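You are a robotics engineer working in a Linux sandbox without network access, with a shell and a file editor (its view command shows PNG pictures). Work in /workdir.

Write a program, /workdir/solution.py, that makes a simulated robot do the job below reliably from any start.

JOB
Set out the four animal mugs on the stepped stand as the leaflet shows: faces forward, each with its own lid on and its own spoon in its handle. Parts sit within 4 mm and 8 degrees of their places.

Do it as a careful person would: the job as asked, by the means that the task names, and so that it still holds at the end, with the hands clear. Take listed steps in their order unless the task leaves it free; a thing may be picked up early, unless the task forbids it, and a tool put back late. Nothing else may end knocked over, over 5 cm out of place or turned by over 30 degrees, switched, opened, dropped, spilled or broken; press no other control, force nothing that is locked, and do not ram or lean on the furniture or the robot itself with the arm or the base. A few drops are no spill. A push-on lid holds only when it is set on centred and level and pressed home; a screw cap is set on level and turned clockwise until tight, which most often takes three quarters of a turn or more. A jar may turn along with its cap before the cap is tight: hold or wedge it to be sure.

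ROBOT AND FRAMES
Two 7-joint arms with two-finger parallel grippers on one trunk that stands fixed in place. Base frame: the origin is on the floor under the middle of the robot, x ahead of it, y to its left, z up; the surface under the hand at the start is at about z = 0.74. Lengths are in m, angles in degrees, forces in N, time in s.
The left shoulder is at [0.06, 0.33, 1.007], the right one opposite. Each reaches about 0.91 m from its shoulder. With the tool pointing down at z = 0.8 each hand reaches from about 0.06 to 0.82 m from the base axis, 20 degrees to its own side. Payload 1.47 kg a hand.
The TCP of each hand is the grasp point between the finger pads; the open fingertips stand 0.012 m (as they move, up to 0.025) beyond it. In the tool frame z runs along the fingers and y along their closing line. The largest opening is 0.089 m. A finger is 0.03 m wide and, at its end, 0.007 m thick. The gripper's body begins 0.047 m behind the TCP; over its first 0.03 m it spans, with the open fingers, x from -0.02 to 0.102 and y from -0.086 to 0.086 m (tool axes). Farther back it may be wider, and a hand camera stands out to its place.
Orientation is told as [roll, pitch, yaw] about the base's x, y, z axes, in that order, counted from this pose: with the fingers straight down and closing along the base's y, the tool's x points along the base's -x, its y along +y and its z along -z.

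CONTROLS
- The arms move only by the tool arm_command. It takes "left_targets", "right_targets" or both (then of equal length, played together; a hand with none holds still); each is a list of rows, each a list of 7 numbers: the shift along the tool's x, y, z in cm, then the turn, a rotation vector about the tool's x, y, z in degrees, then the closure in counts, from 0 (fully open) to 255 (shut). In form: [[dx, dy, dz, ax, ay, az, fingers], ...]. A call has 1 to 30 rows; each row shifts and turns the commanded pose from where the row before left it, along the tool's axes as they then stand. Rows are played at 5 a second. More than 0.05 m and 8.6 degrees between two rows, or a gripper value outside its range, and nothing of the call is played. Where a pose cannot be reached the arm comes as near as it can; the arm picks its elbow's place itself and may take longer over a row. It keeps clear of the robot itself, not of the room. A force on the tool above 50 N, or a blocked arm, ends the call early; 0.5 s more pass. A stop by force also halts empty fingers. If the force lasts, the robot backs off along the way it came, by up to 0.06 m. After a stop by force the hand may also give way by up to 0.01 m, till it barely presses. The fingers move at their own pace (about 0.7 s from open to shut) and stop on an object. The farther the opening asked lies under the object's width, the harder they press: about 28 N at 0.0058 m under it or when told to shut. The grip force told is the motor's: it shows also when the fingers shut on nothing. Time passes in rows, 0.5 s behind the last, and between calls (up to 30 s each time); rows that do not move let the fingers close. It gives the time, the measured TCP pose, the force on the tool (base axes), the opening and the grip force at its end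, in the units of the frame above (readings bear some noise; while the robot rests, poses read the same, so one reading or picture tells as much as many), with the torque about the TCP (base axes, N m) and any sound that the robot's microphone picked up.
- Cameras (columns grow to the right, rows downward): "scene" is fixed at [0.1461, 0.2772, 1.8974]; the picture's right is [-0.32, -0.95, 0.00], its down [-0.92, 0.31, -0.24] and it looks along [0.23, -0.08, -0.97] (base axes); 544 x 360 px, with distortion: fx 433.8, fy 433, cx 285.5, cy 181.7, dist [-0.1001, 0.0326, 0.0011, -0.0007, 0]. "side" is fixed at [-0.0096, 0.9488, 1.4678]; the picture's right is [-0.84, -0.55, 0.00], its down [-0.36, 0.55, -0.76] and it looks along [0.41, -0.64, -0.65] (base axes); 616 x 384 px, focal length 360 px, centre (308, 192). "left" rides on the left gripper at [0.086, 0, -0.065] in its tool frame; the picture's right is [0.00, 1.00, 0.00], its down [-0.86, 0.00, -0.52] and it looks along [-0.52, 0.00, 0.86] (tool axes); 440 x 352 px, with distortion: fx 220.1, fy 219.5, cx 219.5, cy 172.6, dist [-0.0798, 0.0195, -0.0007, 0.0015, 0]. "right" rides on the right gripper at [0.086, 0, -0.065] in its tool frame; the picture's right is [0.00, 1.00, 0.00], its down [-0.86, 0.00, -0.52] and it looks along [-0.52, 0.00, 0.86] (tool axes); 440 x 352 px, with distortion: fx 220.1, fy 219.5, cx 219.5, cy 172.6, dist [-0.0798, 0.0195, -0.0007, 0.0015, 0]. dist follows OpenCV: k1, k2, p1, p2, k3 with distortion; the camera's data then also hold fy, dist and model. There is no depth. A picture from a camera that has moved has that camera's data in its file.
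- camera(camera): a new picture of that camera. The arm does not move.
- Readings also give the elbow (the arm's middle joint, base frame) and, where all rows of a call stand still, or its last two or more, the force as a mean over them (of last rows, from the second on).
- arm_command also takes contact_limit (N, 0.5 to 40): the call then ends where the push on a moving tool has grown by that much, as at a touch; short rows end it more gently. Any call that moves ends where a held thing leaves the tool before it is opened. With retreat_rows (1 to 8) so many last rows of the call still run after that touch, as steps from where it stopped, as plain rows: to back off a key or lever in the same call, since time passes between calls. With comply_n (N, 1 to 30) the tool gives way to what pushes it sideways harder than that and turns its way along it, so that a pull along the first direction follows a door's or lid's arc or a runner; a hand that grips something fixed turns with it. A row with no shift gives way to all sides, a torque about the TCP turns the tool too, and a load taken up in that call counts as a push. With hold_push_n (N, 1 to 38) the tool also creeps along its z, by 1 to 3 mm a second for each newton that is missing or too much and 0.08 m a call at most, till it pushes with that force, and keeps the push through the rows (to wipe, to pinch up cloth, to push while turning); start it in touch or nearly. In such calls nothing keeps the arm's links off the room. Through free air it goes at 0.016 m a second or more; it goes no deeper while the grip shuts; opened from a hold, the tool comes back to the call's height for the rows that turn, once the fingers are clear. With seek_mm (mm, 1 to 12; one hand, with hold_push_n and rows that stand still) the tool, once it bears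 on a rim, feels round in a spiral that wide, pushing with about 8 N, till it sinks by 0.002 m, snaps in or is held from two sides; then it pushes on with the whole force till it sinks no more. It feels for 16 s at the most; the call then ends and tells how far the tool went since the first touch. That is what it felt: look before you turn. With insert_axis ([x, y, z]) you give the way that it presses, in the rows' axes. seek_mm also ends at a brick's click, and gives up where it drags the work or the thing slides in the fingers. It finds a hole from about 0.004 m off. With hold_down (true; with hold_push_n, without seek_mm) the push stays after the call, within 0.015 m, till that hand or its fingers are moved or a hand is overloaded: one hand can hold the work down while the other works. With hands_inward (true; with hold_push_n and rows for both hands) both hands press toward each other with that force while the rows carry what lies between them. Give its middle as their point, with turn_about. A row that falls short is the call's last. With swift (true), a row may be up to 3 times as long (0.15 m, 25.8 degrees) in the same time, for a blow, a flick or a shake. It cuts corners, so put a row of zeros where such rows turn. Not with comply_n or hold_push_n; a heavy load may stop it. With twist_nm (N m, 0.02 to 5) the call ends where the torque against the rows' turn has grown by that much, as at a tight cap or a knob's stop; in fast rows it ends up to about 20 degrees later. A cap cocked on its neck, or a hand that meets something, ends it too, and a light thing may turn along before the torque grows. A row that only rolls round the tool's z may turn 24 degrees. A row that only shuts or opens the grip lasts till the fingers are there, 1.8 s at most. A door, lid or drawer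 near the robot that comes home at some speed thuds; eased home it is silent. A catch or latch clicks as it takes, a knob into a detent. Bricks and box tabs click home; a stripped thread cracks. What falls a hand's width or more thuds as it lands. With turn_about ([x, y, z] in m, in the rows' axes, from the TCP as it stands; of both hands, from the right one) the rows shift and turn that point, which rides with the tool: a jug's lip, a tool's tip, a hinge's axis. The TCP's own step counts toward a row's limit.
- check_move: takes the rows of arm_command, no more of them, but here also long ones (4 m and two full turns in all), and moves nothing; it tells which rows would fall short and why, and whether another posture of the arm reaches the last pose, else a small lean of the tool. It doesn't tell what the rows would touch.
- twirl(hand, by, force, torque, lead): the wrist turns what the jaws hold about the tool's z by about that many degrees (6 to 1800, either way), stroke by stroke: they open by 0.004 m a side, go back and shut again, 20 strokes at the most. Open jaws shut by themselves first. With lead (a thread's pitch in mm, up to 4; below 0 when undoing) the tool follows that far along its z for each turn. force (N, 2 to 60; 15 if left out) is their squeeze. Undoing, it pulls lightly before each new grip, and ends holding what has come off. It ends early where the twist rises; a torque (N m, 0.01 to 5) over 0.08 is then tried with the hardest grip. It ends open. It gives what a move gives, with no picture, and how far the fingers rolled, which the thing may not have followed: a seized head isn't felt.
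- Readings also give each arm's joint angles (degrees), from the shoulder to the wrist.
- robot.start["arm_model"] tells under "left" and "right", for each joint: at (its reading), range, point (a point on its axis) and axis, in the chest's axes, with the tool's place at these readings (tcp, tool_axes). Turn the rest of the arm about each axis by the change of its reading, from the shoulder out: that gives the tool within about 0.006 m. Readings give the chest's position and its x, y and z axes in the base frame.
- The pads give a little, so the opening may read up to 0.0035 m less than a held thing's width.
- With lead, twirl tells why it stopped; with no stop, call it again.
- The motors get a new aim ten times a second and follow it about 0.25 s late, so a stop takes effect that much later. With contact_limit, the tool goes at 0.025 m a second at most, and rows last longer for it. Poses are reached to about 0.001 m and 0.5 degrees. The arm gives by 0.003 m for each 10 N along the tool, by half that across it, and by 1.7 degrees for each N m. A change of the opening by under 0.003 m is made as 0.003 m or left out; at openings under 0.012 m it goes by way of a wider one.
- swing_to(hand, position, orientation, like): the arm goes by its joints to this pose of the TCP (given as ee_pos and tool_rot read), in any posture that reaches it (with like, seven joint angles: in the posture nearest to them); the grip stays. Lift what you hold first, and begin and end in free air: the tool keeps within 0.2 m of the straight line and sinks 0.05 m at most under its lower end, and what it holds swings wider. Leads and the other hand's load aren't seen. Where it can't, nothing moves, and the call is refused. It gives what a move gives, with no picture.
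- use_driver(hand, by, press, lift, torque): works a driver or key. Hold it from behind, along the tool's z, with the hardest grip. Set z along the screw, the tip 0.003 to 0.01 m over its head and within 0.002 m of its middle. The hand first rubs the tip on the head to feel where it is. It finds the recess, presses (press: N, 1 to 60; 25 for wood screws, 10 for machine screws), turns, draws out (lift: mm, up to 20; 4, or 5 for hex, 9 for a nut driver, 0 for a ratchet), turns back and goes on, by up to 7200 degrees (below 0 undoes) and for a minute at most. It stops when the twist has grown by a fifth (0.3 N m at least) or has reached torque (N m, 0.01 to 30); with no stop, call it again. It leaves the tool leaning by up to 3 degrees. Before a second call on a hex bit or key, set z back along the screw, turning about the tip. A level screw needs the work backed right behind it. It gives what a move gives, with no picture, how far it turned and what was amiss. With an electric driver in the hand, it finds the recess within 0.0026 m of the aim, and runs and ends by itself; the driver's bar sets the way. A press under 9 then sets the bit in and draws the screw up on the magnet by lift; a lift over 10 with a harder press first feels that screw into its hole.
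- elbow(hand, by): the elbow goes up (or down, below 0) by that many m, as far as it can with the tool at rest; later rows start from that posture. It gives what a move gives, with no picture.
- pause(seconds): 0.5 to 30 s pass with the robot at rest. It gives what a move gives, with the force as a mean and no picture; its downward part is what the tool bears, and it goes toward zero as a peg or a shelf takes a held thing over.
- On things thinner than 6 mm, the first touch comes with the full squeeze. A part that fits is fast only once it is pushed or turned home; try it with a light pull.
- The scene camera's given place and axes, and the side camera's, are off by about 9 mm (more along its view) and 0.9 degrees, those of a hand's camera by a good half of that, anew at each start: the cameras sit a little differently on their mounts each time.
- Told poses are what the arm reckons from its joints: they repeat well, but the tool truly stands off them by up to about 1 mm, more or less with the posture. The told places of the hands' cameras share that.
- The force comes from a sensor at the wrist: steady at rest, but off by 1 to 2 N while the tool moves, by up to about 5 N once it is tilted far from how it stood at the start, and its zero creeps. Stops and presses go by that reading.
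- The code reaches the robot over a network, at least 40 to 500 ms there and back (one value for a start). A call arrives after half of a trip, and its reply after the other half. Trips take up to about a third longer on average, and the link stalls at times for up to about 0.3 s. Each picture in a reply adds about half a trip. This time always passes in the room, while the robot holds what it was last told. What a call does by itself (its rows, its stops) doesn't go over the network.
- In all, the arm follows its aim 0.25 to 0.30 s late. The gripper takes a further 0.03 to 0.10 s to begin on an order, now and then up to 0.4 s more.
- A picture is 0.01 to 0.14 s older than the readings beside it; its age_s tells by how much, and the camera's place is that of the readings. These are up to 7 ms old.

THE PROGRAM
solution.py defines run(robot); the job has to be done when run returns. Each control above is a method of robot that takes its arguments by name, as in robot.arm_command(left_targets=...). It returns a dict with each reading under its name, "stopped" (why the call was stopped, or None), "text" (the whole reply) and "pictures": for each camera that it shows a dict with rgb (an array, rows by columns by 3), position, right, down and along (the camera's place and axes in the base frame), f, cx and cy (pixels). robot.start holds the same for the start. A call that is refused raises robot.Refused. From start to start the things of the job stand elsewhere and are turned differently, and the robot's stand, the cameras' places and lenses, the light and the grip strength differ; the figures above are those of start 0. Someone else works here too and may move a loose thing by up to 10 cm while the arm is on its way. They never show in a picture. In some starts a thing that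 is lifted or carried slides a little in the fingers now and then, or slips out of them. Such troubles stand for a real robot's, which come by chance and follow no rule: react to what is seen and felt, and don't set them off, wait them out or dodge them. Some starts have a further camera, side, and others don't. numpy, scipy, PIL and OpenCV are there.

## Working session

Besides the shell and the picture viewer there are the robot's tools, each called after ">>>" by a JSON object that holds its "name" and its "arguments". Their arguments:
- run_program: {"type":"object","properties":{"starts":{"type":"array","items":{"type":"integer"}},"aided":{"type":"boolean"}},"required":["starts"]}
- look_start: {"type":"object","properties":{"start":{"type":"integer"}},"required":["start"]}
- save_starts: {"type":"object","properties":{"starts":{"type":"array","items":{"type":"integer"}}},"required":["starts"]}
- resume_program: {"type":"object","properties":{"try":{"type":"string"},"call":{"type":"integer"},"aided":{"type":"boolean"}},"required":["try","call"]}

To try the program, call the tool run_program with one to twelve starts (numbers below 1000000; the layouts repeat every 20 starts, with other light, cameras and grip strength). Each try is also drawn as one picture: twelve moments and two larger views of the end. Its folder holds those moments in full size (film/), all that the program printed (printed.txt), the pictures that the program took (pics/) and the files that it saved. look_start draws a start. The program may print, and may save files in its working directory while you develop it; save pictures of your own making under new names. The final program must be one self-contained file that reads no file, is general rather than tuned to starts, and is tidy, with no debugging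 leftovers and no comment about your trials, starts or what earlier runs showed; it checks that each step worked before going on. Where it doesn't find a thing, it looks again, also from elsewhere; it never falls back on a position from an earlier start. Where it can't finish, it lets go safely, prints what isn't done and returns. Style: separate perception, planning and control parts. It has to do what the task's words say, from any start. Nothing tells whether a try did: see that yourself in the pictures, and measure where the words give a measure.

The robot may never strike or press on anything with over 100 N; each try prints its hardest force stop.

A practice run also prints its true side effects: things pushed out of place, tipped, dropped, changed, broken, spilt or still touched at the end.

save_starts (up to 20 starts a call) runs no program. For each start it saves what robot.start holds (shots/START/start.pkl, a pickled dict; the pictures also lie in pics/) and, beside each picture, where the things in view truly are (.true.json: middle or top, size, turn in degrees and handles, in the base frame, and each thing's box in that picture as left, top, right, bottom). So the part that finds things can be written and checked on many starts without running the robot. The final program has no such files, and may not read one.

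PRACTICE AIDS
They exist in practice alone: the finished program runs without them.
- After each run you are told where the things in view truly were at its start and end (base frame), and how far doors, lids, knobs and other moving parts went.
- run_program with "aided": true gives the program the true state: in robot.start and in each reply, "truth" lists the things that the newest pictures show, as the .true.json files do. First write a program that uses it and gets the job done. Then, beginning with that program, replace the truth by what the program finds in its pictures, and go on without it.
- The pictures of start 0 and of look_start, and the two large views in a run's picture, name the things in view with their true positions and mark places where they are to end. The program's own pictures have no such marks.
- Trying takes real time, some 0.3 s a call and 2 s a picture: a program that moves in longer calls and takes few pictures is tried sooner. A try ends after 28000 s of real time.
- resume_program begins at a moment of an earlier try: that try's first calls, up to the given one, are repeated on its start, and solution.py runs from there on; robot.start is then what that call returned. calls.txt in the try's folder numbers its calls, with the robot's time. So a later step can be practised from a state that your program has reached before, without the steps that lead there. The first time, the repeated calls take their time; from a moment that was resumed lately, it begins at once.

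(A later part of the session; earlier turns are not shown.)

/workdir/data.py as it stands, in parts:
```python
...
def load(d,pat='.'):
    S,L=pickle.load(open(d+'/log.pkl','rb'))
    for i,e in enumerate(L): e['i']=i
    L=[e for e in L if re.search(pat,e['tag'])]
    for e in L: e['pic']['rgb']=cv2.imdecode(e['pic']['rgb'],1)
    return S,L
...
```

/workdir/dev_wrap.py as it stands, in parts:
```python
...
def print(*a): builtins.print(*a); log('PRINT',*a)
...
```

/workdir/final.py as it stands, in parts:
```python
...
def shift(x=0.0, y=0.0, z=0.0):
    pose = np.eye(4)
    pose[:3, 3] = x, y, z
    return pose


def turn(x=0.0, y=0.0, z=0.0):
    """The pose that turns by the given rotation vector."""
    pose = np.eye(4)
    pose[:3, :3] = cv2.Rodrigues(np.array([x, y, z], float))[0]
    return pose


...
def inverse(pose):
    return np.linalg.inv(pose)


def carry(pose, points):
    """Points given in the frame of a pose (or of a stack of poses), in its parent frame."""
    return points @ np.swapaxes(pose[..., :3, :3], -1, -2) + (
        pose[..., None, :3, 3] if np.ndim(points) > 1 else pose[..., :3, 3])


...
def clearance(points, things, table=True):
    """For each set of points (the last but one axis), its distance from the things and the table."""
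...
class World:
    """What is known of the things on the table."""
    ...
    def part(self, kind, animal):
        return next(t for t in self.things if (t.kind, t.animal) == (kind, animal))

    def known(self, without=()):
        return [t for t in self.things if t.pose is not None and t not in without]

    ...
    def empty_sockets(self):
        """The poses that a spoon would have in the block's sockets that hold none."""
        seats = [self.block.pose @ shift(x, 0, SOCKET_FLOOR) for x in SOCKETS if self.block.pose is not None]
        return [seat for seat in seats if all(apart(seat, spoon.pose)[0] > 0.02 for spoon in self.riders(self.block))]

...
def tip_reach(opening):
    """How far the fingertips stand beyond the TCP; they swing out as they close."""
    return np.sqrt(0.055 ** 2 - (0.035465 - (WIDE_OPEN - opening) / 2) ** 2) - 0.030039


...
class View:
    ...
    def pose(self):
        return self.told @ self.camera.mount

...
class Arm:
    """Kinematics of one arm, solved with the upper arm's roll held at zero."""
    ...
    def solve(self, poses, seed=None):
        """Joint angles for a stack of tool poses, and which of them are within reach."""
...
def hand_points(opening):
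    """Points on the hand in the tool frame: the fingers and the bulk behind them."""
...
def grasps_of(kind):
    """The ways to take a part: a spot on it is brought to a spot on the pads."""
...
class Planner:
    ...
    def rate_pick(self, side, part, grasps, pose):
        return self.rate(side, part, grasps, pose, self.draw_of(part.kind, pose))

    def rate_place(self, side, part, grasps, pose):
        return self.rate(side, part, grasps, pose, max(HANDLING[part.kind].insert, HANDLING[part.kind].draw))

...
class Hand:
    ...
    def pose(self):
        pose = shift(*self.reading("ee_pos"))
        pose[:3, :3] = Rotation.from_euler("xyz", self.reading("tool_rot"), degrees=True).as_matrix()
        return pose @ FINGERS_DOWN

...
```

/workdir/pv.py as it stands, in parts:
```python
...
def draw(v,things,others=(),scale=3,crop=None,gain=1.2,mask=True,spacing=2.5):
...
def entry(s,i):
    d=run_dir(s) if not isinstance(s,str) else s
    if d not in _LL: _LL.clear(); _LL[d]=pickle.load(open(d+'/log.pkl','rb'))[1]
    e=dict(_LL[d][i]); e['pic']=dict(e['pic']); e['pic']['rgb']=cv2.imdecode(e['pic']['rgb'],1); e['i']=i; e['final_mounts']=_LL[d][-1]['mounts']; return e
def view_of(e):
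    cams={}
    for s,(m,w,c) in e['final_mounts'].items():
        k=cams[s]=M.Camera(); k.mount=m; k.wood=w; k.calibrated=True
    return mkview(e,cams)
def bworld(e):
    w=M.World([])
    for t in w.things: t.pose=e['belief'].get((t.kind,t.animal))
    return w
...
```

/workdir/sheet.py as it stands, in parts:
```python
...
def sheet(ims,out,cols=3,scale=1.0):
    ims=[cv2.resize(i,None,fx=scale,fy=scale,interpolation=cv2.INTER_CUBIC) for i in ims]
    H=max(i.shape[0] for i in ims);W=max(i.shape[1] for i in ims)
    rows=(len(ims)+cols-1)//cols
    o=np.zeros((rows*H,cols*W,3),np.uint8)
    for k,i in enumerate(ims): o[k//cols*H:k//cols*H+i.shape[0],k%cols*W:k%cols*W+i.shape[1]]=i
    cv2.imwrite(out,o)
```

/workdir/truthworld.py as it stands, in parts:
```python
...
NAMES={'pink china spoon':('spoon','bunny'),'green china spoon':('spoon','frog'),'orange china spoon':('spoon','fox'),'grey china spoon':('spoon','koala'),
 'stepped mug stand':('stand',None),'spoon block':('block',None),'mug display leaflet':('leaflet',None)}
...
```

>>> {"name": "run_program", "arguments": {"starts": [212,213], "aided": true}}

```text
start 212: the program ran to its end; ended at 2237 s after 1395 calls; force stops 0; side effects: none; picture: runs/020_start212/film.png
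truly, at the start (base frame, m): stepped mug stand middle [0.383, 0.203, 0.773], turned -91.0 degrees; bunny mug middle [0.402, 0.49, 0.776], turned -4.0 degrees; bunny lid middle [0.579, 0.117, 0.762], turned 85.0 degrees; pink china spoon middle [0.489, -0.064, 0.803], turned -90.0 degrees; frog mug middle [0.441, 0.669, 0.776], turned -127.0 degrees; frog lid middle [0.26, -0.142, 0.758], turned 80.0 degrees; green china spoon middle [0.489, -0.168, 0.803], turned -90.0 degrees; fox mug middle [0.565, 0.481, 0.776], turned 13.0 degrees; fox lid middle [0.375, -0.151, 0.758], turned -130.0 degrees; orange china spoon middle [0.489, -0.116, 0.803], turned -90.0 degrees; koala mug middle [0.25, 0.695, 0.776], turned 78.0 degrees; koala lid middle [0.371, -0.026, 0.758], turned -79.0 degrees; grey china spoon middle [0.489, -0.012, 0.803], turned -90.0 degrees; spoon block middle [0.49, -0.09, 0.758], turned -90.0 degrees; mug display leaflet middle [0.761, 0.272, 0.873], turned -85.0 degrees
truly, at the end (base frame, m): stepped mug stand middle [0.383, 0.203, 0.773], turned -91.0 degrees; bunny mug middle [0.446, 0.278, 0.838], turned -92.0 degrees; bunny lid middle [0.447, 0.296, 0.889], turned -93.0 degrees; pink china spoon middle [0.444, 0.232, 0.877], turned -91.0 degrees; frog mug middle [0.442, 0.123, 0.838], turned -91.0 degrees; frog lid middle [0.443, 0.141, 0.885], turned -92.0 degrees; green china spoon middle [0.466, -0.149, 0.751], turned -82.0 degrees; fox mug middle [0.33, 0.281, 0.8], turned -91.0 degrees; fox lid middle [0.331, 0.299, 0.847], turned -91.0 degrees; orange china spoon middle [0.393, 0.019, 0.758], turned 139.0 degrees; koala mug middle [0.327, 0.126, 0.8], turned -91.0 degrees; koala lid middle [0.329, 0.144, 0.847], turned -92.0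 degrees; grey china spoon middle [0.378, 0.025, 0.744], turned -95.0 degrees; red glass pane middle [0.355, -0.645, 0.794], turned -90.0 degrees; red glass pane middle [0.355, -0.725, 0.794], turned -90.0 degrees; red glass pane middle [0.355, -0.805, 0.794], turned -90.0 degrees
Not in place: the frog spoon (no way to bring the frog lying spoon to its place)
Not in place: the koala spoon (no way to bring the koala lying spoon to its place)
Not in place: the fox spoon (no way to bring the fox lying spoon to its place)

start 213: the program ran to its end; ended at 2457 s after 1337 calls; force stops 0; side effects: none; picture: runs/020_start213/film.png
truly, at the start (base frame, m): stepped mug stand middle [0.461, 0.162, 0.773], turned 5.0 degrees; bunny mug middle [0.382, 0.485, 0.776], turned -103.0 degrees; bunny lid middle [0.432, -0.278, 0.762], turned -4.0 degrees; pink china spoon middle [0.57, -0.121, 0.803], turned -97.0 degrees; frog mug middle [0.533, 0.581, 0.776], turned 126.0 degrees; frog lid middle [0.317, -0.037, 0.758], turned -89.0 degrees; green china spoon middle [0.557, -0.224, 0.803], turned -97.0 degrees; fox mug middle [0.532, 0.421, 0.776], turned 88.0 degrees; fox lid middle [0.38, -0.165, 0.758], turned -86.0 degrees; orange china spoon middle [0.564, -0.173, 0.803], turned -97.0 degrees; koala mug middle [0.385, 0.662, 0.776], turned 132.0 degrees; koala lid middle [0.449, -0.058, 0.758], turned 108.0 degrees; grey china spoon middle [0.576, -0.069, 0.803], turned -97.0 degrees; spoon block middle [0.568, -0.147, 0.758], turned -97.0 degrees
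truly, at the end (base frame, m): stepped mug stand middle [0.461, 0.162, 0.773], turned 5.0 degrees; bunny mug middle [0.38, 0.215, 0.838], turned 5.0 degrees; bunny lid middle [0.361, 0.214, 0.889], turned 4.0 degrees; pink china spoon middle [0.426, 0.219, 0.877], turned 5.0 degrees; frog mug middle [0.53, 0.23, 0.838], turned 3.0 degrees; frog lid middle [0.512, 0.23, 0.885], turned 3.0 degrees; green china spoon middle [0.591, -0.239, 0.743], turned -27.0 degrees; fox mug middle [0.389, 0.1, 0.8], turned 5.0 degrees; fox lid middle [0.372, 0.1, 0.847], turned 5.0 degrees; orange china spoon middle [0.524, -0.05, 0.747], turned 137.0 degrees; koala mug middle [0.544, 0.114, 0.8], turned 5.0 degrees; koala lid middle [0.526, 0.112, 0.847], turned 5.0 degrees; grey china spoon middle [0.599, -0.017, 0.743], turned -129.0 degrees; red glass pane middle [0.405, -0.695, 0.794], turned -90.0 degrees; teal glass pane middle [0.505, -0.695, 0.794], turned -90.0 degrees
Not in place: the frog spoon (no way to bring the frog lying spoon to its place)
Not in place: the koala spoon (no way to bring the koala lying spoon to its place)
Not in place: the fox spoon (no way to bring the fox lying spoon to its place)
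```

```bash
cd /workdir && for r in runs/020_start212 runs/020_start213; do echo == $r; awk '/DROP/{f=1} f' $r/dev.txt | grep -v ' review' | cut -c1-170 | awk '{k=$0; sub(/n[0-9]+ p[0-9]+/,"",k); if(!(k in s)){s[k]=1; print}}' | head -48; done
```

```text
== runs/020_start212
DROP frog spoon n311 p68
  SETBACK move n322 p68: the frog spoon is not where it was
  n331 p70 shows frog spoon FAIL m-0.00 g0.03 err[ 61.3   2.   11.  -15. ] TILT22
  n331 p70 find_missing(2) still missing: ['frog spoon']
  n331 p70 choose frog lying spoon [0.46, 0.42, 0.32] none
  n334 p71 find_missing(3) still missing: ['frog spoon']
  n334 p71 choose frog lying spoon [0.33, 0.31, 0.28] none
  n337 p72 find_missing(4) still missing: ['frog spoon']
  n337 p72 choose frog lying spoon [0.24, 0.22, 0.22] none
  n378 p82 find_missing(14) still missing: ['frog spoon']
  n378 p82 choose frog lying spoon [0.21, 0.21, 0.2] none
  n401 p86 find_missing(18) still missing: ['frog spoon']
  n421 p90 find_missing(22) still missing: ['frog spoon']
  n440 p94 find_missing(26) still missing: ['frog spoon']
  n440 p94 choose frog lying spoon [0.23, 0.21, 0.2] none
  n440 p94 FIND_AGAIN frog spoon NOT FOUND
  n444 p95 measure block ok m0.39 d[-0.2 -0.3 -0.3] err[ 0.5  0.1  0.  -0.2]
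  n444 p95 shows bunny spoon ok m0.24 g0.95 err[ 0.5 -1.5 -0.  -0.2]
bunny spoon left grasp[0. 0. 0.] cost0.7 t 701.2
  n459 p98 held bunny spoon m0.44 d[-0.  -0.6  0.5 -0.3  0.   0. ] togoal[ 0.4  0.6 78.3 -0.1 -0.  -0. ] err[ 0.2  0.2  0.3 -0.1]
  n459 p98 measure bunny mug ok m0.36 d[ 0.   0.5 -0. ] err[ 0.3  0.9  0.  -0.1]
  n463 p99 held bunny spoon m0.10 d[ 0.  0.  0.  0. -0. -0.] togoal[ 0.  -0.6  0.4 -0.  -0.1 -0. ] err[ 0.7  0.4  0.4 -0.1]
  n471 p100 shows bunny mug ok m0.34 g0.82 err[0.3 0.6 0.  0.9]
  n471 p100 shows bunny spoon ok m0.26 g0.88 err[ 0.7  2.   0.  -0.1]
  n471 p100 placed bunny spoon togoal[ 0. -0.  0. -0.]
  n474 p101 measure block ok m0.43 d[-0.1 -0.8  0.3] err[0.4 0.2 0.  0.1]
  n474 p101 shows koala spoon ok m0.41 g0.64 err[ 0.4 -1.5 -0.   0.1]
koala spoon left grasp[0. 0. 0.] cost0.7 t 751.0
DROP koala spoon n486 p103
  SETBACK move n496 p103: the koala spoon is not where it was
  n505 p105 shows koala spoon FAIL m-0.11 g0.01 err[ 25.7 112.8   8.    6.1] TILT90
  n505 p105 find_missing(2) still missing: ['frog spoon', 'koala spoon']
  n505 p105 choose frog lying spoon [0.6, 0.59, 0.57] m0.23
  n505 p105 choose koala lying spoon [1.15, 0.76, 0.71] m0.63
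  n505 p105 FIND_AGAIN koala spoon NOT FOUND
  n512 p107 measure koala lying spoon ok m0.66 d[ 0.1 -0.5 -0.3] dc[ 0.7 -1.4 -0.5] yaw84/-96.0 tilt90
  n521 p109 measure block ok m0.49 d[0.1 0.1 0.2] err[ 0.4  1.3 -0.   0.2]
  SETBACK move n521 p109: no way to bring the koala lying spoon to its place
  n530 p111 measure koala lying spoon ok m0.65 d[0.2 0.1 0.4] dc[ 0.6 -1.2 -0.5] yaw84/-96.0 tilt90
  n539 p113 measure block ok m0.50 d[-0.2  0.1 -0.1] err[ 0.2  1.4 -0.   0.2]
  n548 p115 measure koala lying spoon ok m0.65 d[-0.1  0.2 -0.4] dc[ 0.3 -1.3 -0.5] yaw84/-96.0 tilt90
  n557 p117 measure block ok m0.50 d[ 0.1 -0.1  0.1] err[ 0.3  1.3 -0.   0.2]
  n566 p119 measure koala lying spoon ok m0.66 d[ 0.3 -0.   0.1] dc[ 0.4 -1.  -0.5] yaw84/-96.0 tilt90
  n575 p121 measure block ok m0.51 d[ 0.1  0.  -0.1] err[ 0.4  1.4 -0.   0.2]
  n584 p123 measure koala lying spoon ok m0.64 d[-0.1 -0.2  0.2] dc[ 0.6 -1.2 -0.5] yaw84/-96.0 tilt90
  n593 p125 measure block ok m0.50 d[ 0.1  0.2 -0. ] err[ 0.4  1.5 -0.   0.2]
  n598 p126 measure block ok m0.42 d[-0.1 -0.6  0.1] err[ 0.4  0.9 -0.   0.2]
  n598 p126 shows fox spoon FAIL m0.26 g0.05 err[ 0.5 -3.6 -0.  18.2] TILT4
== runs/020_start213
DROP frog spoon n325 p72
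  n333 p73 held frog spoon m0.25 d[ 0.  -1.1 -1.  -0.5 -0.   0. ] togoal[ 0.2 -1.3 76.6 -0.5  0.  -0.2] err[ 4.7  0.3 19.6  0. ] TILT5
  n333 p73 measure frog mug ok m0.34 d[-0.   0.1  0. ] err[0.1 1.3 0.  0.2]
  n337 p74 held frog spoon m-0.02 d[0. 0. 0. 0. 0. 0.] togoal[ 0.1 -0.3 45.  -0.1  0.   0.4] err[ 3.5  0.1 20.   0.6] TILT5
  n340 p75 held frog spoon m0.26 d[ 0.   0.6 -0.3  0.2 -0.   0. ] togoal[-0.2 -0.6 76.8 -0.3  0.1 -0.2] err[ 4.4  1.  19.8  1. ] TILT5
  n340 p75 measure frog mug ok m0.34 d[-0.   0.2  0. ] err[0.1 0.5 0.  0.2]
  n344 p76 held frog spoon m0.09 d[ 0.  0.  0.  0.  0. -0.] togoal[-2.   0.1 47.8  0.1 -0.3  0.1] err[ 3.1  0.4 19.8  0.4] TILT7
  n347 p77 held frog spoon m0.20 d[ 0.   0.8 -0.7  0.4 -0.   0. ] togoal[-0.2  0.  76.1 -0.  -0.2  0.2] err[ 3.1  1.6 19.1  0.4] TILT7
  n347 p77 measure frog mug ok m0.35 d[-0.  -0.1  0. ] err[0.1 1.4 0.  0.2]
  n351 p78 held frog spoon m0.26 d[ 0.  -0.7 -1.4 -0.4 -0.   0. ] togoal[ 3.2 -1.2 47.  -0.4  0.2 -0.1] err[-0.1  1.3 17.   0.1] TILT10
  n354 p79 held frog spoon m0.26 d[ 0.  -0.3 -1.2 -0.1 -0.  -0. ] togoal[ 0.3 -1.  73.4 -0.5  0.1 -0.1] err[ 5.8 -0.1 16.4  1.1] TILT4
  n354 p79 measure frog mug ok m0.37 d[ 0.  -0.8  0. ] err[ 0.1 -0.7  0.   1.2]
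  n358 p80 held frog spoon m0.20 d[ 0.  -1.3 -0.  -0.5 -0.  -0. ] togoal[-5.5 -1.3 47.7 -0.4 -0.2 -0.1] err[-7.   2.3 13.7 -1.9] TILT19
  n361 p81 held frog spoon m0.20 d[ 0.  -0.6 -1.3 -0.3 -0.   0. ] togoal[-0.5 -1.7 71.4 -1.2  0.1 -0.1] err[-6.7  2.1 12.4 -1.9] TILT19
  n361 p81 measure frog mug FAIL m0.22 d[0. 0. 0.] err[ 2.1 -1.1  0.   2.2]
  n365 p82 held frog spoon m-0.01 d[ 0.  0.  0.  0.  0. -0.] togoal[ 6.9 -1.5 -8.2 -0.2 -0.2 -0.2] err[-6.6  1.9 12.8 -0.9] TILT19
  n374 p83 held frog spoon m0.25 d[ 0.  -0.3 -1.1 -0.1 -0.   0. ] togoal[ -62.  -454.2    2.6    1.2   -1.2 -101.8] err[-6.9 -0.  11.5 -0.5] TILT19
  n374 p83 measure block FAIL m0.04 d[ 0.  0. -0.] err[15.2  0.5 -0.   0.3]
  n374 p83 BELIES block FAIL m0.06 err[15.2  0.5 -0.   0.3]
  STOP 375 frog_spoon:move/put_back stopped in row 21 (left hand): the force on the tool changed by as much as was asked; the commanded pose now lies on the row's line, a
  SETBACK move n379 p83: the frog spoon is not where it was
  n391 p85 shows frog spoon FAIL m-0.03 g0.15 err[-36.1  -2.   13.  -69.7] TILT90
  n391 p85 find_missing(2) still missing: ['frog spoon']
  n391 p85 choose frog lying spoon [0.72, 0.68, 0.59] m0.36
  n391 p85 FIND_AGAIN frog spoon NOT FOUND
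  n398 p87 measure frog lying spoon ok m0.49 d[  5.3 -12.5  -9. ] dc[2.2 3.2 0.5] yaw-26/-27.0 tilt90
  n408 p89 measure block FAIL m0.18 d[ 0.  0. -0.] err[15.2  0.5 -0.   0.3]
  SETBACK study n408 p89: the block is not where it was
  n417 p91 measure block ok m0.24 d[-7.   1.2 -0.5] err[ 8.2  1.7 -0.  -0.2]
  n417 p91 find_missing(2) still missing: []
  n417 p91 FIND_AGAIN block d[-7.   1.2  0.  -0.   0.  -0.5] err[ 8.2  1.7 -0.  -0.2]
  n423 p93 measure frog lying spoon ok m0.50 d[-0.7 -2.4 -2.6] dc[0.5 1.4 0.5] yaw-29/-27.0 tilt90
  n433 p95 measure block ok m0.44 d[-8.7 -0.9  0.2] err[-0.5  0.8 -0.   0. ]
  SETBACK move n433 p95: no way to bring the frog lying spoon to its place
  n441 p97 measure frog lying spoon ok m0.54 d[0.8 0.1 1.7] dc[1.3 1.1 0.5] yaw-27/-27.0 tilt90
  n451 p99 measure block ok m0.49 d[-0.3  0.3  0. ] err[-0.8  1.1 -0.   0. ]
  n458 p101 measure frog lying spoon ok m0.53 d[0.2 0.1 0.2] dc[1.5 1.1 0.5] yaw-27/-27.0 tilt90
  n468 p103 measure block ok m0.49 d[ 0.2 -0.1 -0. ] err[-0.6  1.1 -0.  -0. ]
  n475 p105 measure frog lying spoon ok m0.53 d[-0.  -0.1 -0. ] dc[1.4 1.  0.5] yaw-27/-27.0 tilt90
  n485 p107 measure block ok m0.49 d[ 0.1 -0.2  0. ] err[-0.5  0.9 -0.   0. ]
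  n489 p108 measure block ok m0.41 d[-0.3  0.  -0.2] err[-0.9  0.9 -0.  -0.2]
  n489 p108 shows bunny spoon ok m0.32 g0.97 err[-0.6 -1.4 -0.  -0.2]
bunny spoon right grasp[ 0. -6.  0.] cost0.8 t 848.3
  n503 p111 held bunny spoon m0.54 d[-0.  -1.3  0.1 -0.4  0.   0. ] togoal[ 0.2 -1.1 77.9 -0.5  0.  -0.1] err[-0.1 -0.2 -0.1  0. ]
  n503 p111 measure bunny mug ok m0.44 d[ 0.   0.2 -0. ] err[0.4 0.4 0.  0.2]
  n507 p112 held bunny spoon m0.12 d[ 0.  -1.   0.8 -0.3 -0.   0. ] togoal[-0.1 -0.5  0.9  0.1  0.  -0. ] err[ 0.6 -0.   0.9  0.1]
  n515 p113 shows bunny mug ok m0.36 g0.81 err[0.4 0.4 0.  0.2]
  n515 p113 shows bunny spoon ok m0.23 g0.92 err[0.7 0.6 0.  0.2]
```

View /workdir/runs/020_start213/film.png

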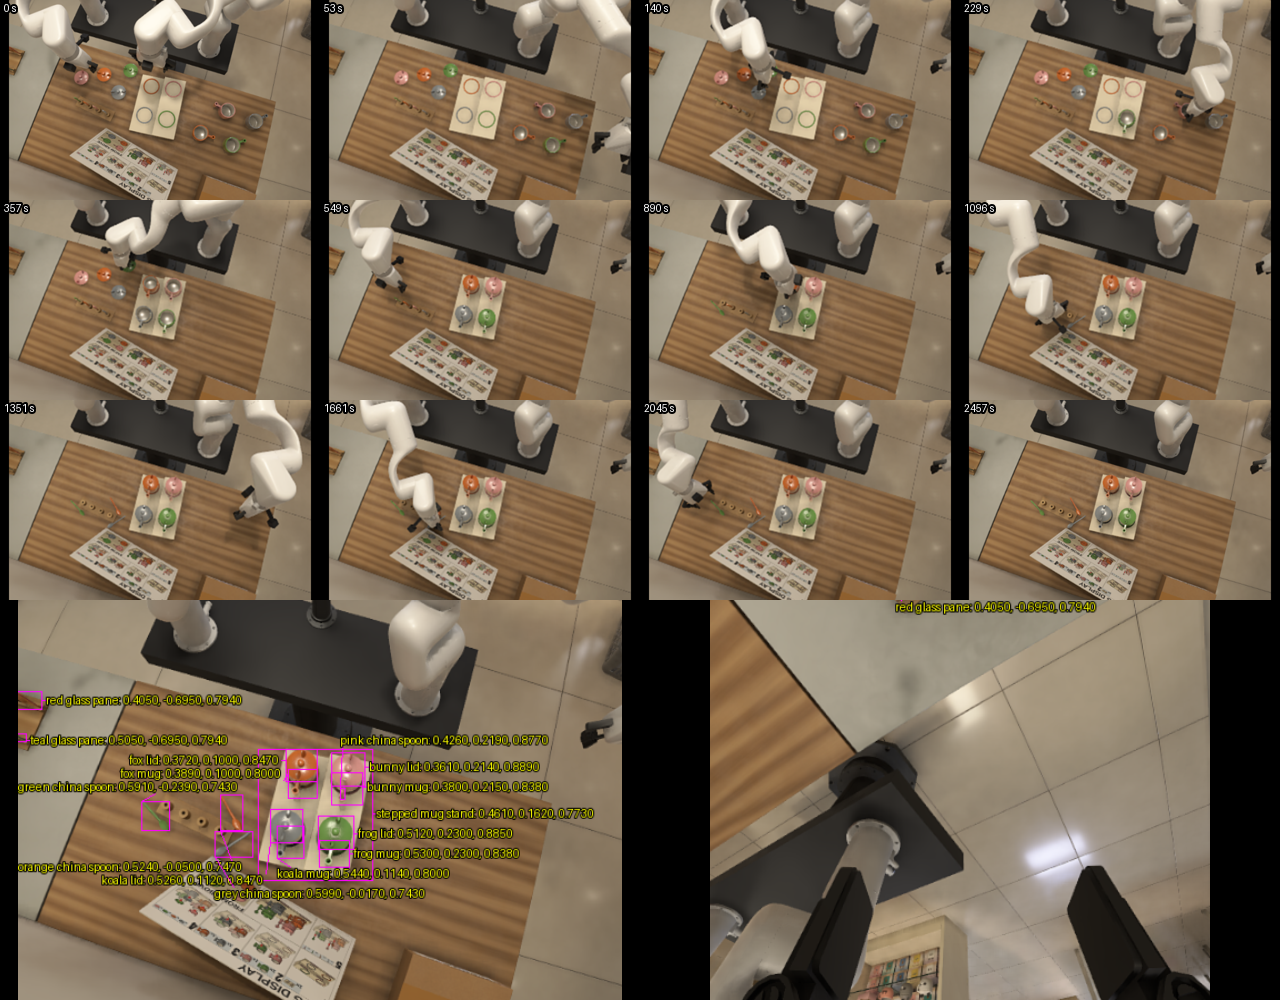

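```bash
cd /workdir && cat pv.py; cat > t_ls.py <<'EOF'
from pv import *
import sys
d,i,an=sys.argv[1],int(sys.argv[2]),sys.argv[3]
start,log=pickle.load(open(d+'/log.pkl','rb'))
e=log[i]
chest=np.array(start['chest position']); arms={s:M.Arm(start['arm_model'][s],chest) for s in('left','right')}
w=M.World([a.shoulder for a in arms.values()])
for t in w.things:
    if t.kind!='arm base': t.pose=e['belief'][t.kind,t.animal]
pl=M.Planner(w,arms); part=w.part('lying spoon',an); gs=M.grasps_of('lying spoon')
np.set_printoptions(precision=1,suppress=True,linewidth=220)
goals=[seat@M.turn(z=y*M.DEG)@M.inverse(M.LAID) for seat in w.empty_sockets()[:2] for y in range(0,360,30)]
print(len(goals),part.pose[:3,3])
for s in arms:
    print(s,'pick',pl.rate_pick(s,part,gs,part.pose))
    print(s,'place',np.array([pl.rate_place(s,part,gs,g) for g in goals]).min(0))
EOF
export OMP_NUM_THREADS=1 OPENBLAS_NUM_THREADS=1; python t_ls.py runs/020_start212 109 koala; python t_ls.py runs/020_start213 99 frog
```

```text
from data import *
import sys,time,os
exe('src/a_geometry.py','src/b_perception.py','src/c_planning.py','truthworld.py')
import __main__ as M
globals().update({k:v for k,v in M.__dict__.items() if not k.startswith('__')})
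def mkview(e,cams): 
    v=M.View(cams[e['side']],e['pic'],e['read'][e['side']+'_grip_width']); v.e=e; return v
def tworld(e):
    w=M.World([]); P=M.truth_poses(e['truth'].values())
    for t in w.things: t.pose=P.get((t.kind,t.animal))
    return w
def draw(v,things,others=(),scale=3,crop=None,gain=1.2,mask=True,spacing=2.5):
    rgb=v.rgb*gain
    if mask: rgb=rgb+(1-v.free[...,None])*np.array([0,0,50])
    im=cv2.resize(rgb.clip(0,255).astype(np.uint8)[:,:,::-1],None,fx=scale,fy=scale,interpolation=cv2.INTER_CUBIC)
    for t in things:
        P,n=M.outline(v,t,others,spacing)
        if len(P):
            for u in v.project(M.carry(t.pose,P)): cv2.circle(im,(int(round((u[0]+.5)*scale-.5)),int(round((u[1]+.5)*scale-.5))),1 if scale>2 else 0,(255,255,0),-1)
    if crop is not None:
        c,h=crop; c=v.project(c); c=np.clip(np.round(c),h,np.array(v.rgb.shape[1::-1])-h).astype(int); im=im[(c[1]-h)*scale:(c[1]+h)*scale,(c[0]-h)*scale:(c[0]+h)*scale]
    return np.ascontiguousarray(im)
def six(T): return np.r_[1000*T[:3,3],np.degrees(M.rotvec_of(T))]
def cams_of(d):
    m=pickle.load(open('mounts.pkl','rb'))[d]; cams={}
    for s,(mount,wood) in m.items():
        c=cams[s]=M.Camera(); c.mount=mount; c.wood=wood; c.calibrated=True
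    return cams
def part_of(w,e): a,k=e['tag'].split('_')[:2]; return w.part(k,a)
def run_dir(s): return sorted(glob.glob(f'runs/*_start{s}'))[-1]
_LL={}
def entry(s,i):
    d=run_dir(s) if not isinstance(s,str) else s
    if d not in _LL: _LL.clear(); _LL[d]=pickle.load(open(d+'/log.pkl','rb'))[1]
    e=dict(_LL[d][i]); e['pic']=dict(e['pic']); e['pic']['rgb']=cv2.imdecode(e['pic']['rgb'],1); e['i']=i; e['final_mounts']=_LL[d][-1]['mounts']; return e
def view_of(e):
    cams={}
    for s,(m,w,c) in e['final_mounts'].items():
        k=cams[s]=M.Camera(); k.mount=m; k.wood=w; k.calibrated=True
    return mkview(e,cams)
def bworld(e):
    w=M.World([])
    for t in w.things: t.pose=e['belief'].get((t.kind,t.animal))
    return w
def tagpart(w,e): a,k=e['tag'].split(':')[0].split('_'); return w.part(k,a)
24 [0.4 0.  0.7]
left pick [inf inf inf inf inf inf inf inf inf inf inf inf inf inf inf inf inf inf]
left place [inf inf 1.7 inf 0.  inf 0.  inf 0.  0.  0.  1.8 0.  inf 0.  inf 0.  inf]
right pick [inf inf inf inf inf inf inf inf inf inf inf inf inf inf inf inf inf inf]
right place [inf inf 1.7 inf 0.  inf 0.  inf 0.  2.7 0.7 4.5 0.  inf 0.  inf 0.  inf]
12 [ 0.6 -0.2  0.7]
left pick [inf inf inf inf inf inf inf inf inf inf inf inf inf inf inf inf inf inf]
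left place [inf inf 3.1 inf 0.8 inf 0.  inf 0.  2.1 1.3 inf 0.8 inf 0.  inf 0.  inf]
right pick [inf inf inf inf inf inf inf inf inf inf inf inf inf inf inf inf inf inf]
right place [inf inf 1.7 inf 0.  inf 0.  inf 0.  0.  0.  1.8 0.  inf 0.  inf 0.  inf]
```

```bash
cd /workdir && python - <<'EOF'
import glob,re,numpy as np
rows=[]
for d in sorted(glob.glob('runs/01[0-9]*')):
    try: L=open(d+'/dev.txt').read().split('\n')
    except: continue
    for l in L:
        if ' held ' in l:
            m=re.search(r' d\[([^\]]*)\]',l); e=re.search(r'err\[([^\]]*)\]',l)
            if m:
                v=np.array(m.group(1).split(),float); ee=np.array(e.group(1).split(),float) if e else np.zeros(4)
                if len(v)==6 and (np.abs(v[:3]).max()>3.5 or abs(ee[2])>3): print(d[5:],re.sub(r'\s+',' ',l)[:170])
EOF
```

```text
013_start205  n370 p85 held koala spoon m0.48 d[ 0. -1.3 4.2 -0.6 -0. -0. ] togoal[ 0.2 -1.5 82.4 -0.5 0. -0.1] err[-0.4 -0.6 1.4 0.4]
013_start208  n367 p81 held koala spoon m0.48 d[ 0. -1.1 2.9 -0.6 -0. -0. ] togoal[-0.4 -1. 81.3 -0.6 0.1 -0.2] err[-1. 0.3 3.3 -0.1]
013_start209  n378 p87 held fox spoon m0.56 d[ 0. -1.2 3.9 -0.8 -0. -0. ] togoal[-0.3 -1.5 82.5 -0.8 0.1 -0.1] err[-0.9 -0.8 2.5 0.5]
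014_start213  n450 p101 held koala spoon m0.17 d[-0. 0.8 -0. 0.3 0. 0. ] togoal[ 0.3 0.3 2.7 0.1 0.2 -0. ] err[-0.8 0.2 3.7 0.2]
014_start213  n478 p107 held fox spoon m0.21 d[ 0. 0.2 0.7 0.1 0. -0. ] togoal[ 0.4 -0.3 2.7 0.3 0.1 0. ] err[-0.3 0.2 3.7 -0.6]
014_start214  n80 p20 held frog mug m0.61 d[-1.9 -0.6 -6.2 0.2 3. 0.2] togoal[-1.3 -1.1 23.7 0.1 2.9 0.5] err[-2.1 -1.2 3.7 -0.3] TILT3
014_start216  n82 p20 held frog mug m0.63 d[ -2.4 0.3 -10.9 -0. 3.5 -0.1] togoal[-1.9 1. 19.5 -0.2 3.4 0.2] err[-2.4 -0.4 4.5 -0.4] TILT4
014_start219  n369 p81 held koala spoon m0.37 d[-0. -1.1 -3.2 -0.4 0. 0. ] togoal[ 0.1 -0.9 74.8 -0.2 -0.1 0.2] err[-0.7 0.8 -3.2 0.2]
014_start219  n373 p82 held koala spoon m0.01 d[ 0. 0. 0. -0. 0. -0.] togoal[ 0.7 0.4 -3.5 -0.2 -0.3 -0.3] err[-0.3 0.2 -3.5 -0.3]
014_start219  n397 p87 held fox spoon m0.43 d[ 0. -1. 2.9 -0.4 -0. 0. ] togoal[-0.1 -1.2 81.1 -0.5 -0. 0. ] err[-0.9 0.2 3.1 -0.2]
014_start223  n149 p36 held fox mug m0.60 d[-0.8 0.9 -7.7 1.5 1.7 1.8] togoal[-0.9 0.1 22.4 1.4 1.8 2. ] err[-0.7 1.3 3.4 -0. ]
015_start233  n847 p184 held frog spoon m0.64 d[-0. -1.2 -3.2 -0.7 0. 0. ] togoal[ 0.2 -1.1 74.8 -0.7 0. 0. ] err[ 2.5 0.5 -3.2 -0.7]
015_start233  n874 p189 held frog spoon m0.64 d[-0. -0.5 -3.4 -0.4 0. 0. ] togoal[ 0.1 -0.6 74.9 -0.4 0. 0. ] err[ 3.3 0.6 -3.1 0.3]
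015_start233  n901 p194 held frog spoon m0.66 d[-0. -0.5 -3.5 -0.4 0. 0. ] togoal[ 0.3 -0.7 74.6 -0.4 0. 0. ] err[ 3.5 -0.1 -3.4 0.3]
019_start302  n86 p20 held frog mug m0.62 d[-2.4 0.6 -6.3 0. 2.9 0.2] togoal[-2.1 1. 23.7 0.2 2.9 0.1] err[-2.5 0.1 3.7 -0.5] TILT3
019_start302  n314 p69 held fox lid m0.61 d[-0.6 0.6 -6. 0. 1.5 -5.2] togoal[-0.4 0.6 39.3 0.1 1.3 -5.4] err[-0.8 0.1 0.3 0.3]
019_start302  n349 p76 held frog spoon m0.23 d[ 0. 0.1 1.5 -0.1 -0. 0. ] togoal[-0.2 -0.1 3.2 -0.1 0.1 -0.3] err[ 0.9 -0.6 3.2 0.1]
019_start304  n373 p82 held koala spoon m0.14 d[ 0. -0.3 0.9 -0.2 -0. -0. ] togoal[ 0.6 0.5 3.1 0.1 -0.3 -0.3] err[-0.3 0.4 3.1 0.2]
019_start305  n140 p33 held koala mug m0.56 d[-0.7 1.3 -5.6 1.6 1.3 1.3] togoal[-0.6 1.1 24.7 1.5 1.3 1.4] err[-0.9 0.6 2.7 -0.2]
019_start307  n84 p20 held frog mug m0.67 d[-3.3 -0.3 -6.6 0.1 3.5 0.1] togoal[-3.1 -0.5 23.2 -0. 3.5 0.3] err[-2.3 -0.8 4.2 0.4] TILT3
019_start308  n106 p25 held bunny mug m0.50 d[ 0.1 -1.3 -4.7 -0.7 0. 0.2] togoal[ 0.1 -1.9 25.5 -0.8 0. 0.1] err[-0.1 -0.7 1.5 -0.3]
019_start308  n110 p26 held bunny mug m0.61 d[-2. 1.2 1.3 0.7 1.7 -0.1] togoal[-2.3 1.5 1.4 0.8 1.8 -0. ] err[-1.3 0.7 3.4 -0.4]
019_start309  n151 p35 held fox mug m0.54 d[ 0.3 2.7 -11.4 1.4 0.4 0.8] togoal[ 0.1 2.4 18.7 1.4 0.3 0.6] err[ 1. 1.2 1.7 -0.1] TILT3
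```

```bash
cd /workdir && cat > t_slide.py <<'EOF'
from pv import *
import glob,collections
from scipy.spatial.transform import Rotation as Ro
np.set_printoptions(precision=1,suppress=True,linewidth=220)
cnt=collections.Counter()
for d in sorted(glob.glob('runs/01[1-9]*')):
    try: log=pickle.load(open(d+'/log.pkl','rb'))[1]
    except Exception as ex: continue
    ref=None
    for i,e in enumerate(log):
        tag=e.get('tag','')
        if ':' not in tag or 'truth' not in e: continue
        a,k=tag.split(':')[0].split('_')[:2]; s=e['side']
        ts=[t for n,t in e['truth'].items() if M.NAMES.get(n)==(k,a)]
        if not ts: continue
        T=M.shift(*e['read'][s+'_ee_pos']); T[:3,:3]=Ro.from_euler('xyz',e['read'][s+'_tool_rot'],degrees=True).as_matrix()
        c=T[:3,:3].T@(np.array(ts[0]['centre'])-T[:3,3])
        if tag.endswith('reach_for'): ref=(k,a,c,ts[0]['tilt']); first=True
        elif tag.endswith('watch') and ref and ref[:2]==(k,a) and first and ts[0]['name'] in e['fresh']:
            first=False; cnt[k]+=1; dd=1000*(c-ref[2])
            if np.linalg.norm(dd)>2.8 or ts[0]['tilt']>2: print(d[5:],i,k,a,dd,'tilt',ts[0]['tilt'])
print(cnt)
EOF
export OMP_NUM_THREADS=1 OPENBLAS_NUM_THREADS=1; python t_slide.py
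```

```text
012_start200 79 spoon bunny [ 0.3 -3.   0.5] tilt 1
013_start203 72 spoon frog [-0.6 -1.3  2.9] tilt 1
013_start203 86 spoon koala [0.2 2.7 0.8] tilt 0
013_start203 92 spoon fox [ 0.2 -2.8  0.1] tilt 1
013_start204 90 spoon fox [ 0.2 -2.9  0.5] tilt 1
013_start205 85 spoon koala [ 0.3 -2.4  2.8] tilt 1
013_start205 91 spoon fox [-0.5 -1.2  3.6] tilt 0
013_start207 91 spoon fox [ 0.3 -3.2 -0.1] tilt 1
013_start208 81 spoon koala [-0.2 -3.2  0.7] tilt 1
013_start209 87 spoon fox [ 0.4 -1.6  2.4] tilt 1
013_start210 97 spoon koala [ 0.1 -4.1  0.3] tilt 1
013_start210 103 spoon fox [ 0.4 -2.9  0.5] tilt 1
013_start211 76 lid fox [ 0.   0.6 -3.3] tilt 1
014_start213 80 spoon frog [0.9 4.  0.4] tilt 3
014_start213 88 spoon frog [-0.3  2.3  0.9] tilt 3
014_start213 94 spoon bunny [-0.3  3.5  0.3] tilt 1
014_start213 100 spoon koala [-0.1 -3.8  0.6] tilt 1
014_start213 106 spoon fox [-0.5 -2.8 -0.3] tilt 1
014_start214 20 mug frog [ 0.6 -0.4 -6.9] tilt 3
014_start214 82 spoon koala [-0.5 -2.8 -0.6] tilt 1
014_start216 20 mug frog [ -0.6   0.2 -11.4] tilt 4
014_start216 25 mug bunny [-0.   2.3 -2.5] tilt 2
014_start216 85 spoon koala [-0.5 -2.9 -0.2] tilt 1
014_start218 75 spoon bunny [ 0.  -3.5  0.9] tilt 1
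014_start218 81 spoon koala [-0.4  3.7  0.4] tilt 1
014_start218 87 spoon fox [ 0.1 -3.8  0.8] tilt 1
014_start219 25 mug bunny [ 0.3 -1.  -4.4] tilt 2
014_start219 81 spoon koala [ 0.2 -3.7  0. ] tilt 1
014_start222 79 spoon bunny [ 0.1 -2.9 -0.2] tilt 1
014_start223 36 mug fox [ 0.8  0.1 -8.1] tilt 2
014_start223 88 spoon fox [ 0.4 -3.   0.9] tilt 1
015_start224 138 spoon fox [ 1.4 -3.6  0.7] tilt 1
015_start224 146 mug frog [-263.    49.3   22.8] tilt 0
015_start224 151 mug frog [ 200.8 -241.4   80.9] tilt 0
015_start233 111 spoon bunny [-0.1 -4.   0.1] tilt 1
015_start233 123 spoon koala [ 1.1 -2.8 -0.2] tilt 1
015_start233 129 spoon fox [ 0.4 -3.  -0. ] tilt 1
015_start233 137 mug frog [-32.1  -0.  -71.6] tilt 0
015_start233 142 mug frog [-32.2   0.7 -71.4] tilt 0
015_start233 147 mug frog [-32.   -0.  -71.3] tilt 0
015_start233 152 mug frog [-31.8  -1.  -71.5] tilt 0
015_start233 157 mug frog [-32.    0.3 -70.9] tilt 0
015_start233 162 mug frog [-32.   -0.1 -71.2] tilt 0
015_start233 169 mug frog [-31.8  -0.1 -71.6] tilt 0
015_start233 174 mug frog [-31.9   0.3 -71.1] tilt 0
015_start233 179 mug frog [-31.4   0.4 -71.5] tilt 0
015_start233 184 mug frog [-32.    0.1 -71.1] tilt 0
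015_start233 189 mug frog [-32.8  -0.  -71.1] tilt 0
015_start233 194 mug frog [-32.    0.1 -71.2] tilt 0
019_start300 75 spoon bunny [-1.3 -3.4  0.8] tilt 1
019_start302 20 mug frog [-0.4 -1.6 -7. ] tilt 3
019_start302 69 lid fox [-0.3  0.3 -5.3] tilt 0
019_start304 81 spoon koala [-0.4  3.2  0.4] tilt 1
019_start304 87 spoon fox [-0.1 -3.6  0. ] tilt 1
019_start305 33 mug koala [ 0.3  0.  -6.3] tilt 2
019_start305 90 spoon fox [ 0.7 -3.4  0.4] tilt 1
019_start307 20 mug frog [ 0.8 -0.1 -7.8] tilt 3
019_start307 34 mug koala [ 0.7 -0.  -4.1] tilt 2
019_start307 79 spoon bunny [-0.2 -2.9  0.3] tilt 1
019_start307 85 spoon koala [0.4 3.6 0.2] tilt 0
019_start307 91 spoon fox [-0.2 -4.2 -0.4] tilt 1
019_start308 25 mug bunny [-0.8  0.5 -4.2] tilt 2
019_start308 71 spoon frog [-0.1 -0.6  2.9] tilt 1
019_start308 83 spoon koala [-0.2 -3.2 -0.3] tilt 1
019_start308 89 spoon fox [ 0.  -3.3  3.1] tilt 1
019_start309 35 mug fox [  2.1  -0.1 -10.1] tilt 3
019_start309 87 spoon koala [-1.3 -3.1 -0.3] tilt 1
019_start309 93 spoon fox [-1.5 -2.6  0.9] tilt 1
019_start310 81 spoon koala [ 0.6 -2.7  1.2] tilt 1
Counter({'mug': 167, 'lid': 149, 'spoon': 146})
```

```bash
cd /workdir && cat >> t_ls.py <<'EOF'
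print(part.pose)
for g in gs:
    T=part.pose@g.tool
    P=M.carry(T,M.hand_points(0.022)); P2=M.carry(T,M.hand_points(0.036))
    print(np.round(1000*g.tool[:3,3],1),np.round(g.tool[:3,2],2),'low %.1f %.1f'%(1000*(P[:,2].min()-M.TABLE),1000*(P2[:,2].min()-M.TABLE)),'gap %.1f'%(1000*M.clearance(P2+[0,0,.005],w.known([part]))),[arms[s].solve(T[None])[1][0] for s in arms], 'pad',np.round(1000*M.carry(g.tool,np.array([0,0,M.tip_reach(.022)])),1))
EOF
export OMP_NUM_THREADS=1 OPENBLAS_NUM_THREADS=1; python t_ls.py runs/020_start212 109 koala; python t_ls.py runs/020_start213 99 frog
```

```text
24 [0.4 0.  0.7]
left pick [inf inf inf inf inf inf inf inf inf inf inf inf inf inf inf inf inf inf]
left place [inf inf 1.7 inf 0.  inf 0.  inf 0.  0.  0.  1.8 0.  inf 0.  inf 0.  inf]
right pick [inf inf inf inf inf inf inf inf inf inf inf inf inf inf inf inf inf inf]
right place [inf inf 1.7 inf 0.  inf 0.  inf 0.  2.7 0.7 4.5 0.  inf 0.  inf 0.  inf]
[[ 0.1 -1.  -0.   0.4]
 [ 1.   0.1  0.   0. ]
 [ 0.  -0.   1.   0.7]
 [ 0.   0.   0.   1. ]]
[ 0.  36.  26.3] [ 0.  0. -1.] low 1.4 2.1 gap -2.2 [np.True_, np.True_] pad [ 0.  36.   1.4]
[ 0.  43.8 28.5] [ 0.   0.2 -1. ] low 1.0 1.7 gap -4.0 [np.True_, np.True_] pad [ 0.  49.   4.1]
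[-0.  28.2 28.5] [-0.  -0.2 -1. ] low 1.0 1.7 gap -3.6 [np.True_, np.True_] pad [-0.  23.   4.1]
[ 0.  38.5 29.6] [ 0.   0.4 -0.9] low 0.7 1.4 gap -2.1 [np.True_, np.True_] pad [ 0.  48.7  6.8]
[-0.  33.5 29.6] [-0.  -0.4 -0.9] low 0.7 1.4 gap -8.1 [np.True_, np.True_] pad [-0.  23.3  6.8]
[-0.  33.1 29.5] [ 0.   0.6 -0.8] low 0.6 1.1 gap -3.1 [np.True_, np.True_] pad [ 0.  47.8  9.4]
[ 0.  38.9 29.5] [-0.  -0.6 -0.8] low 0.6 1.1 gap -7.2 [np.False_, np.True_] pad [-0.  24.2  9.4]
[-0.  29.1 28.8] [ 0.   0.7 -0.7] low -10.1 -10.1 gap -9.7 [np.True_, np.True_] pad [ 0.  46.7 11.2]
[ 0.  42.9 28.8] [-0.  -0.7 -0.7] low 0.5 1.0 gap -7.6 [np.False_, np.True_] pad [-0.  25.3 11.2]
[ 0.  36.  26.3] [ 0.  0. -1.] low 1.4 2.1 gap -2.2 [np.True_, np.True_] pad [ 0.  36.   1.4]
[-0.  28.2 28.5] [-0.  -0.2 -1. ] low 1.0 1.7 gap -3.6 [np.True_, np.True_] pad [-0.  23.   4.1]
[ 0.  43.8 28.5] [ 0.   0.2 -1. ] low 1.0 1.7 gap -4.0 [np.True_, np.True_] pad [ 0.  49.   4.1]
[-0.  33.5 29.6] [-0.  -0.4 -0.9] low 0.7 1.4 gap -8.1 [np.True_, np.True_] pad [-0.  23.3  6.8]
[ 0.  38.5 29.6] [ 0.   0.4 -0.9] low 0.7 1.4 gap -2.1 [np.True_, np.True_] pad [ 0.  48.7  6.8]
[ 0.  38.9 29.5] [-0.  -0.6 -0.8] low 0.6 1.1 gap -7.2 [np.False_, np.True_] pad [-0.  24.2  9.4]
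[-0.  33.1 29.5] [ 0.   0.6 -0.8] low 0.6 1.1 gap -3.1 [np.True_, np.True_] pad [ 0.  47.8  9.4]
[ 0.  42.9 28.8] [-0.  -0.7 -0.7] low -10.1 -10.1 gap -7.6 [np.False_, np.True_] pad [-0.  25.3 11.2]
[-0.  29.1 28.8] [ 0.   0.7 -0.7] low 0.5 1.0 gap -9.7 [np.True_, np.True_] pad [ 0.  46.7 11.2]
12 [ 0.6 -0.2  0.7]
left pick [inf inf inf inf inf inf inf inf inf inf inf inf inf inf inf inf inf inf]
left place [inf inf 3.1 inf 0.8 inf 0.  inf 0.  2.1 1.3 inf 0.8 inf 0.  inf 0.  inf]
right pick [inf inf inf inf inf inf inf inf inf inf inf inf inf inf inf inf inf inf]
right place [inf inf 1.7 inf 0.  inf 0.  inf 0.  0.  0.  1.8 0.  inf 0.  inf 0.  inf]
[[ 0.9  0.5 -0.   0.6]
 [-0.5  0.9 -0.  -0.2]
 [-0.   0.   1.   0.7]
 [ 0.   0.   0.   1. ]]
[ 0.  36.  26.3] [ 0.  0. -1.] low 1.4 2.1 gap -6.9 [np.False_, np.True_] pad [ 0.  36.   1.4]
[ 0.  43.8 28.5] [ 0.   0.2 -1. ] low 1.0 1.7 gap -5.5 [np.False_, np.True_] pad [ 0.  49.   4.1]
[-0.  28.2 28.5] [-0.  -0.2 -1. ] low 1.0 1.7 gap -5.2 [np.False_, np.True_] pad [-0.  23.   4.1]
[ 0.  38.5 29.6] [ 0.   0.4 -0.9] low 0.7 1.4 gap -5.3 [np.False_, np.True_] pad [ 0.  48.7  6.8]
[-0.  33.5 29.6] [-0.  -0.4 -0.9] low 0.7 1.4 gap -4.4 [np.False_, np.True_] pad [-0.  23.3  6.8]
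[-0.  33.1 29.5] [ 0.   0.6 -0.8] low 0.6 1.1 gap -5.2 [np.False_, np.True_] pad [ 0.  47.8  9.4]
[ 0.  38.9 29.5] [-0.  -0.6 -0.8] low 0.6 1.1 gap -4.6 [np.False_, np.True_] pad [-0.  24.2  9.4]
[-0.  29.1 28.8] [ 0.   0.7 -0.7] low -10.1 -10.1 gap -5.1 [np.False_, np.True_] pad [ 0.  46.7 11.2]
[ 0.  42.9 28.8] [-0.  -0.7 -0.7] low 0.5 1.0 gap -4.8 [np.False_, np.True_] pad [-0.  25.3 11.2]
[ 0.  36.  26.3] [ 0.  0. -1.] low 1.4 2.1 gap -6.9 [np.False_, np.True_] pad [ 0.  36.   1.4]
[-0.  28.2 28.5] [-0.  -0.2 -1. ] low 1.0 1.7 gap -5.2 [np.False_, np.True_] pad [-0.  23.   4.1]
[ 0.  43.8 28.5] [ 0.   0.2 -1. ] low 1.0 1.7 gap -5.5 [np.False_, np.True_] pad [ 0.  49.   4.1]
[-0.  33.5 29.6] [-0.  -0.4 -0.9] low 0.7 1.4 gap -4.4 [np.False_, np.True_] pad [-0.  23.3  6.8]
[ 0.  38.5 29.6] [ 0.   0.4 -0.9] low 0.7 1.4 gap -5.3 [np.False_, np.True_] pad [ 0.  48.7  6.8]
[ 0.  38.9 29.5] [-0.  -0.6 -0.8] low 0.6 1.1 gap -4.6 [np.False_, np.True_] pad [-0.  24.2  9.4]
[-0.  33.1 29.5] [ 0.   0.6 -0.8] low 0.6 1.1 gap -5.2 [np.False_, np.True_] pad [ 0.  47.8  9.4]
[ 0.  42.9 28.8] [-0.  -0.7 -0.7] low -10.1 -10.1 gap -5.1 [np.False_, np.True_] pad [-0.  25.3 11.2]
[-0.  29.1 28.8] [ 0.   0.7 -0.7] low 0.5 1.0 gap -5.0 [np.False_, np.True_] pad [ 0.  46.7 11.2]
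```

```bash
cd /workdir && cat > t_x.py <<'EOF'
from pv import *
ims=[]
for d,ii,an in (('runs/020_start212',(106,107,110,111),'koala'),('runs/020_start213',(86,87,96,97),'frog')):
    for i in ii:
        e=entry(d,i); v=view_of(e); w=bworld(e); p=w.part('lying spoon',an)
        ims.append(draw(v,[],scale=3,crop=(p.pose[:3,3],70),mask=False))
sheet(ims,'v/a.png',4)
EOF
export OMP_NUM_THREADS=1 OPENBLAS_NUM_THREADS=1; python t_x.py; grep -o '"name": "green china spoon".\{0,400\}' <(tr -d '\n ' < /dev/null) ; python - <<'EOF'
import json,glob
f=sorted(glob.glob('/workdir/shots/0/pics/*.true.json'))[0]
for t in json.load(open(f)) if isinstance(json.load(open(f)),list) else json.load(open(f)).values():
    if 'spoon' in str(t)[:80]: print(str(t)[:600]); break
EOF
```

```text
(no output)
```

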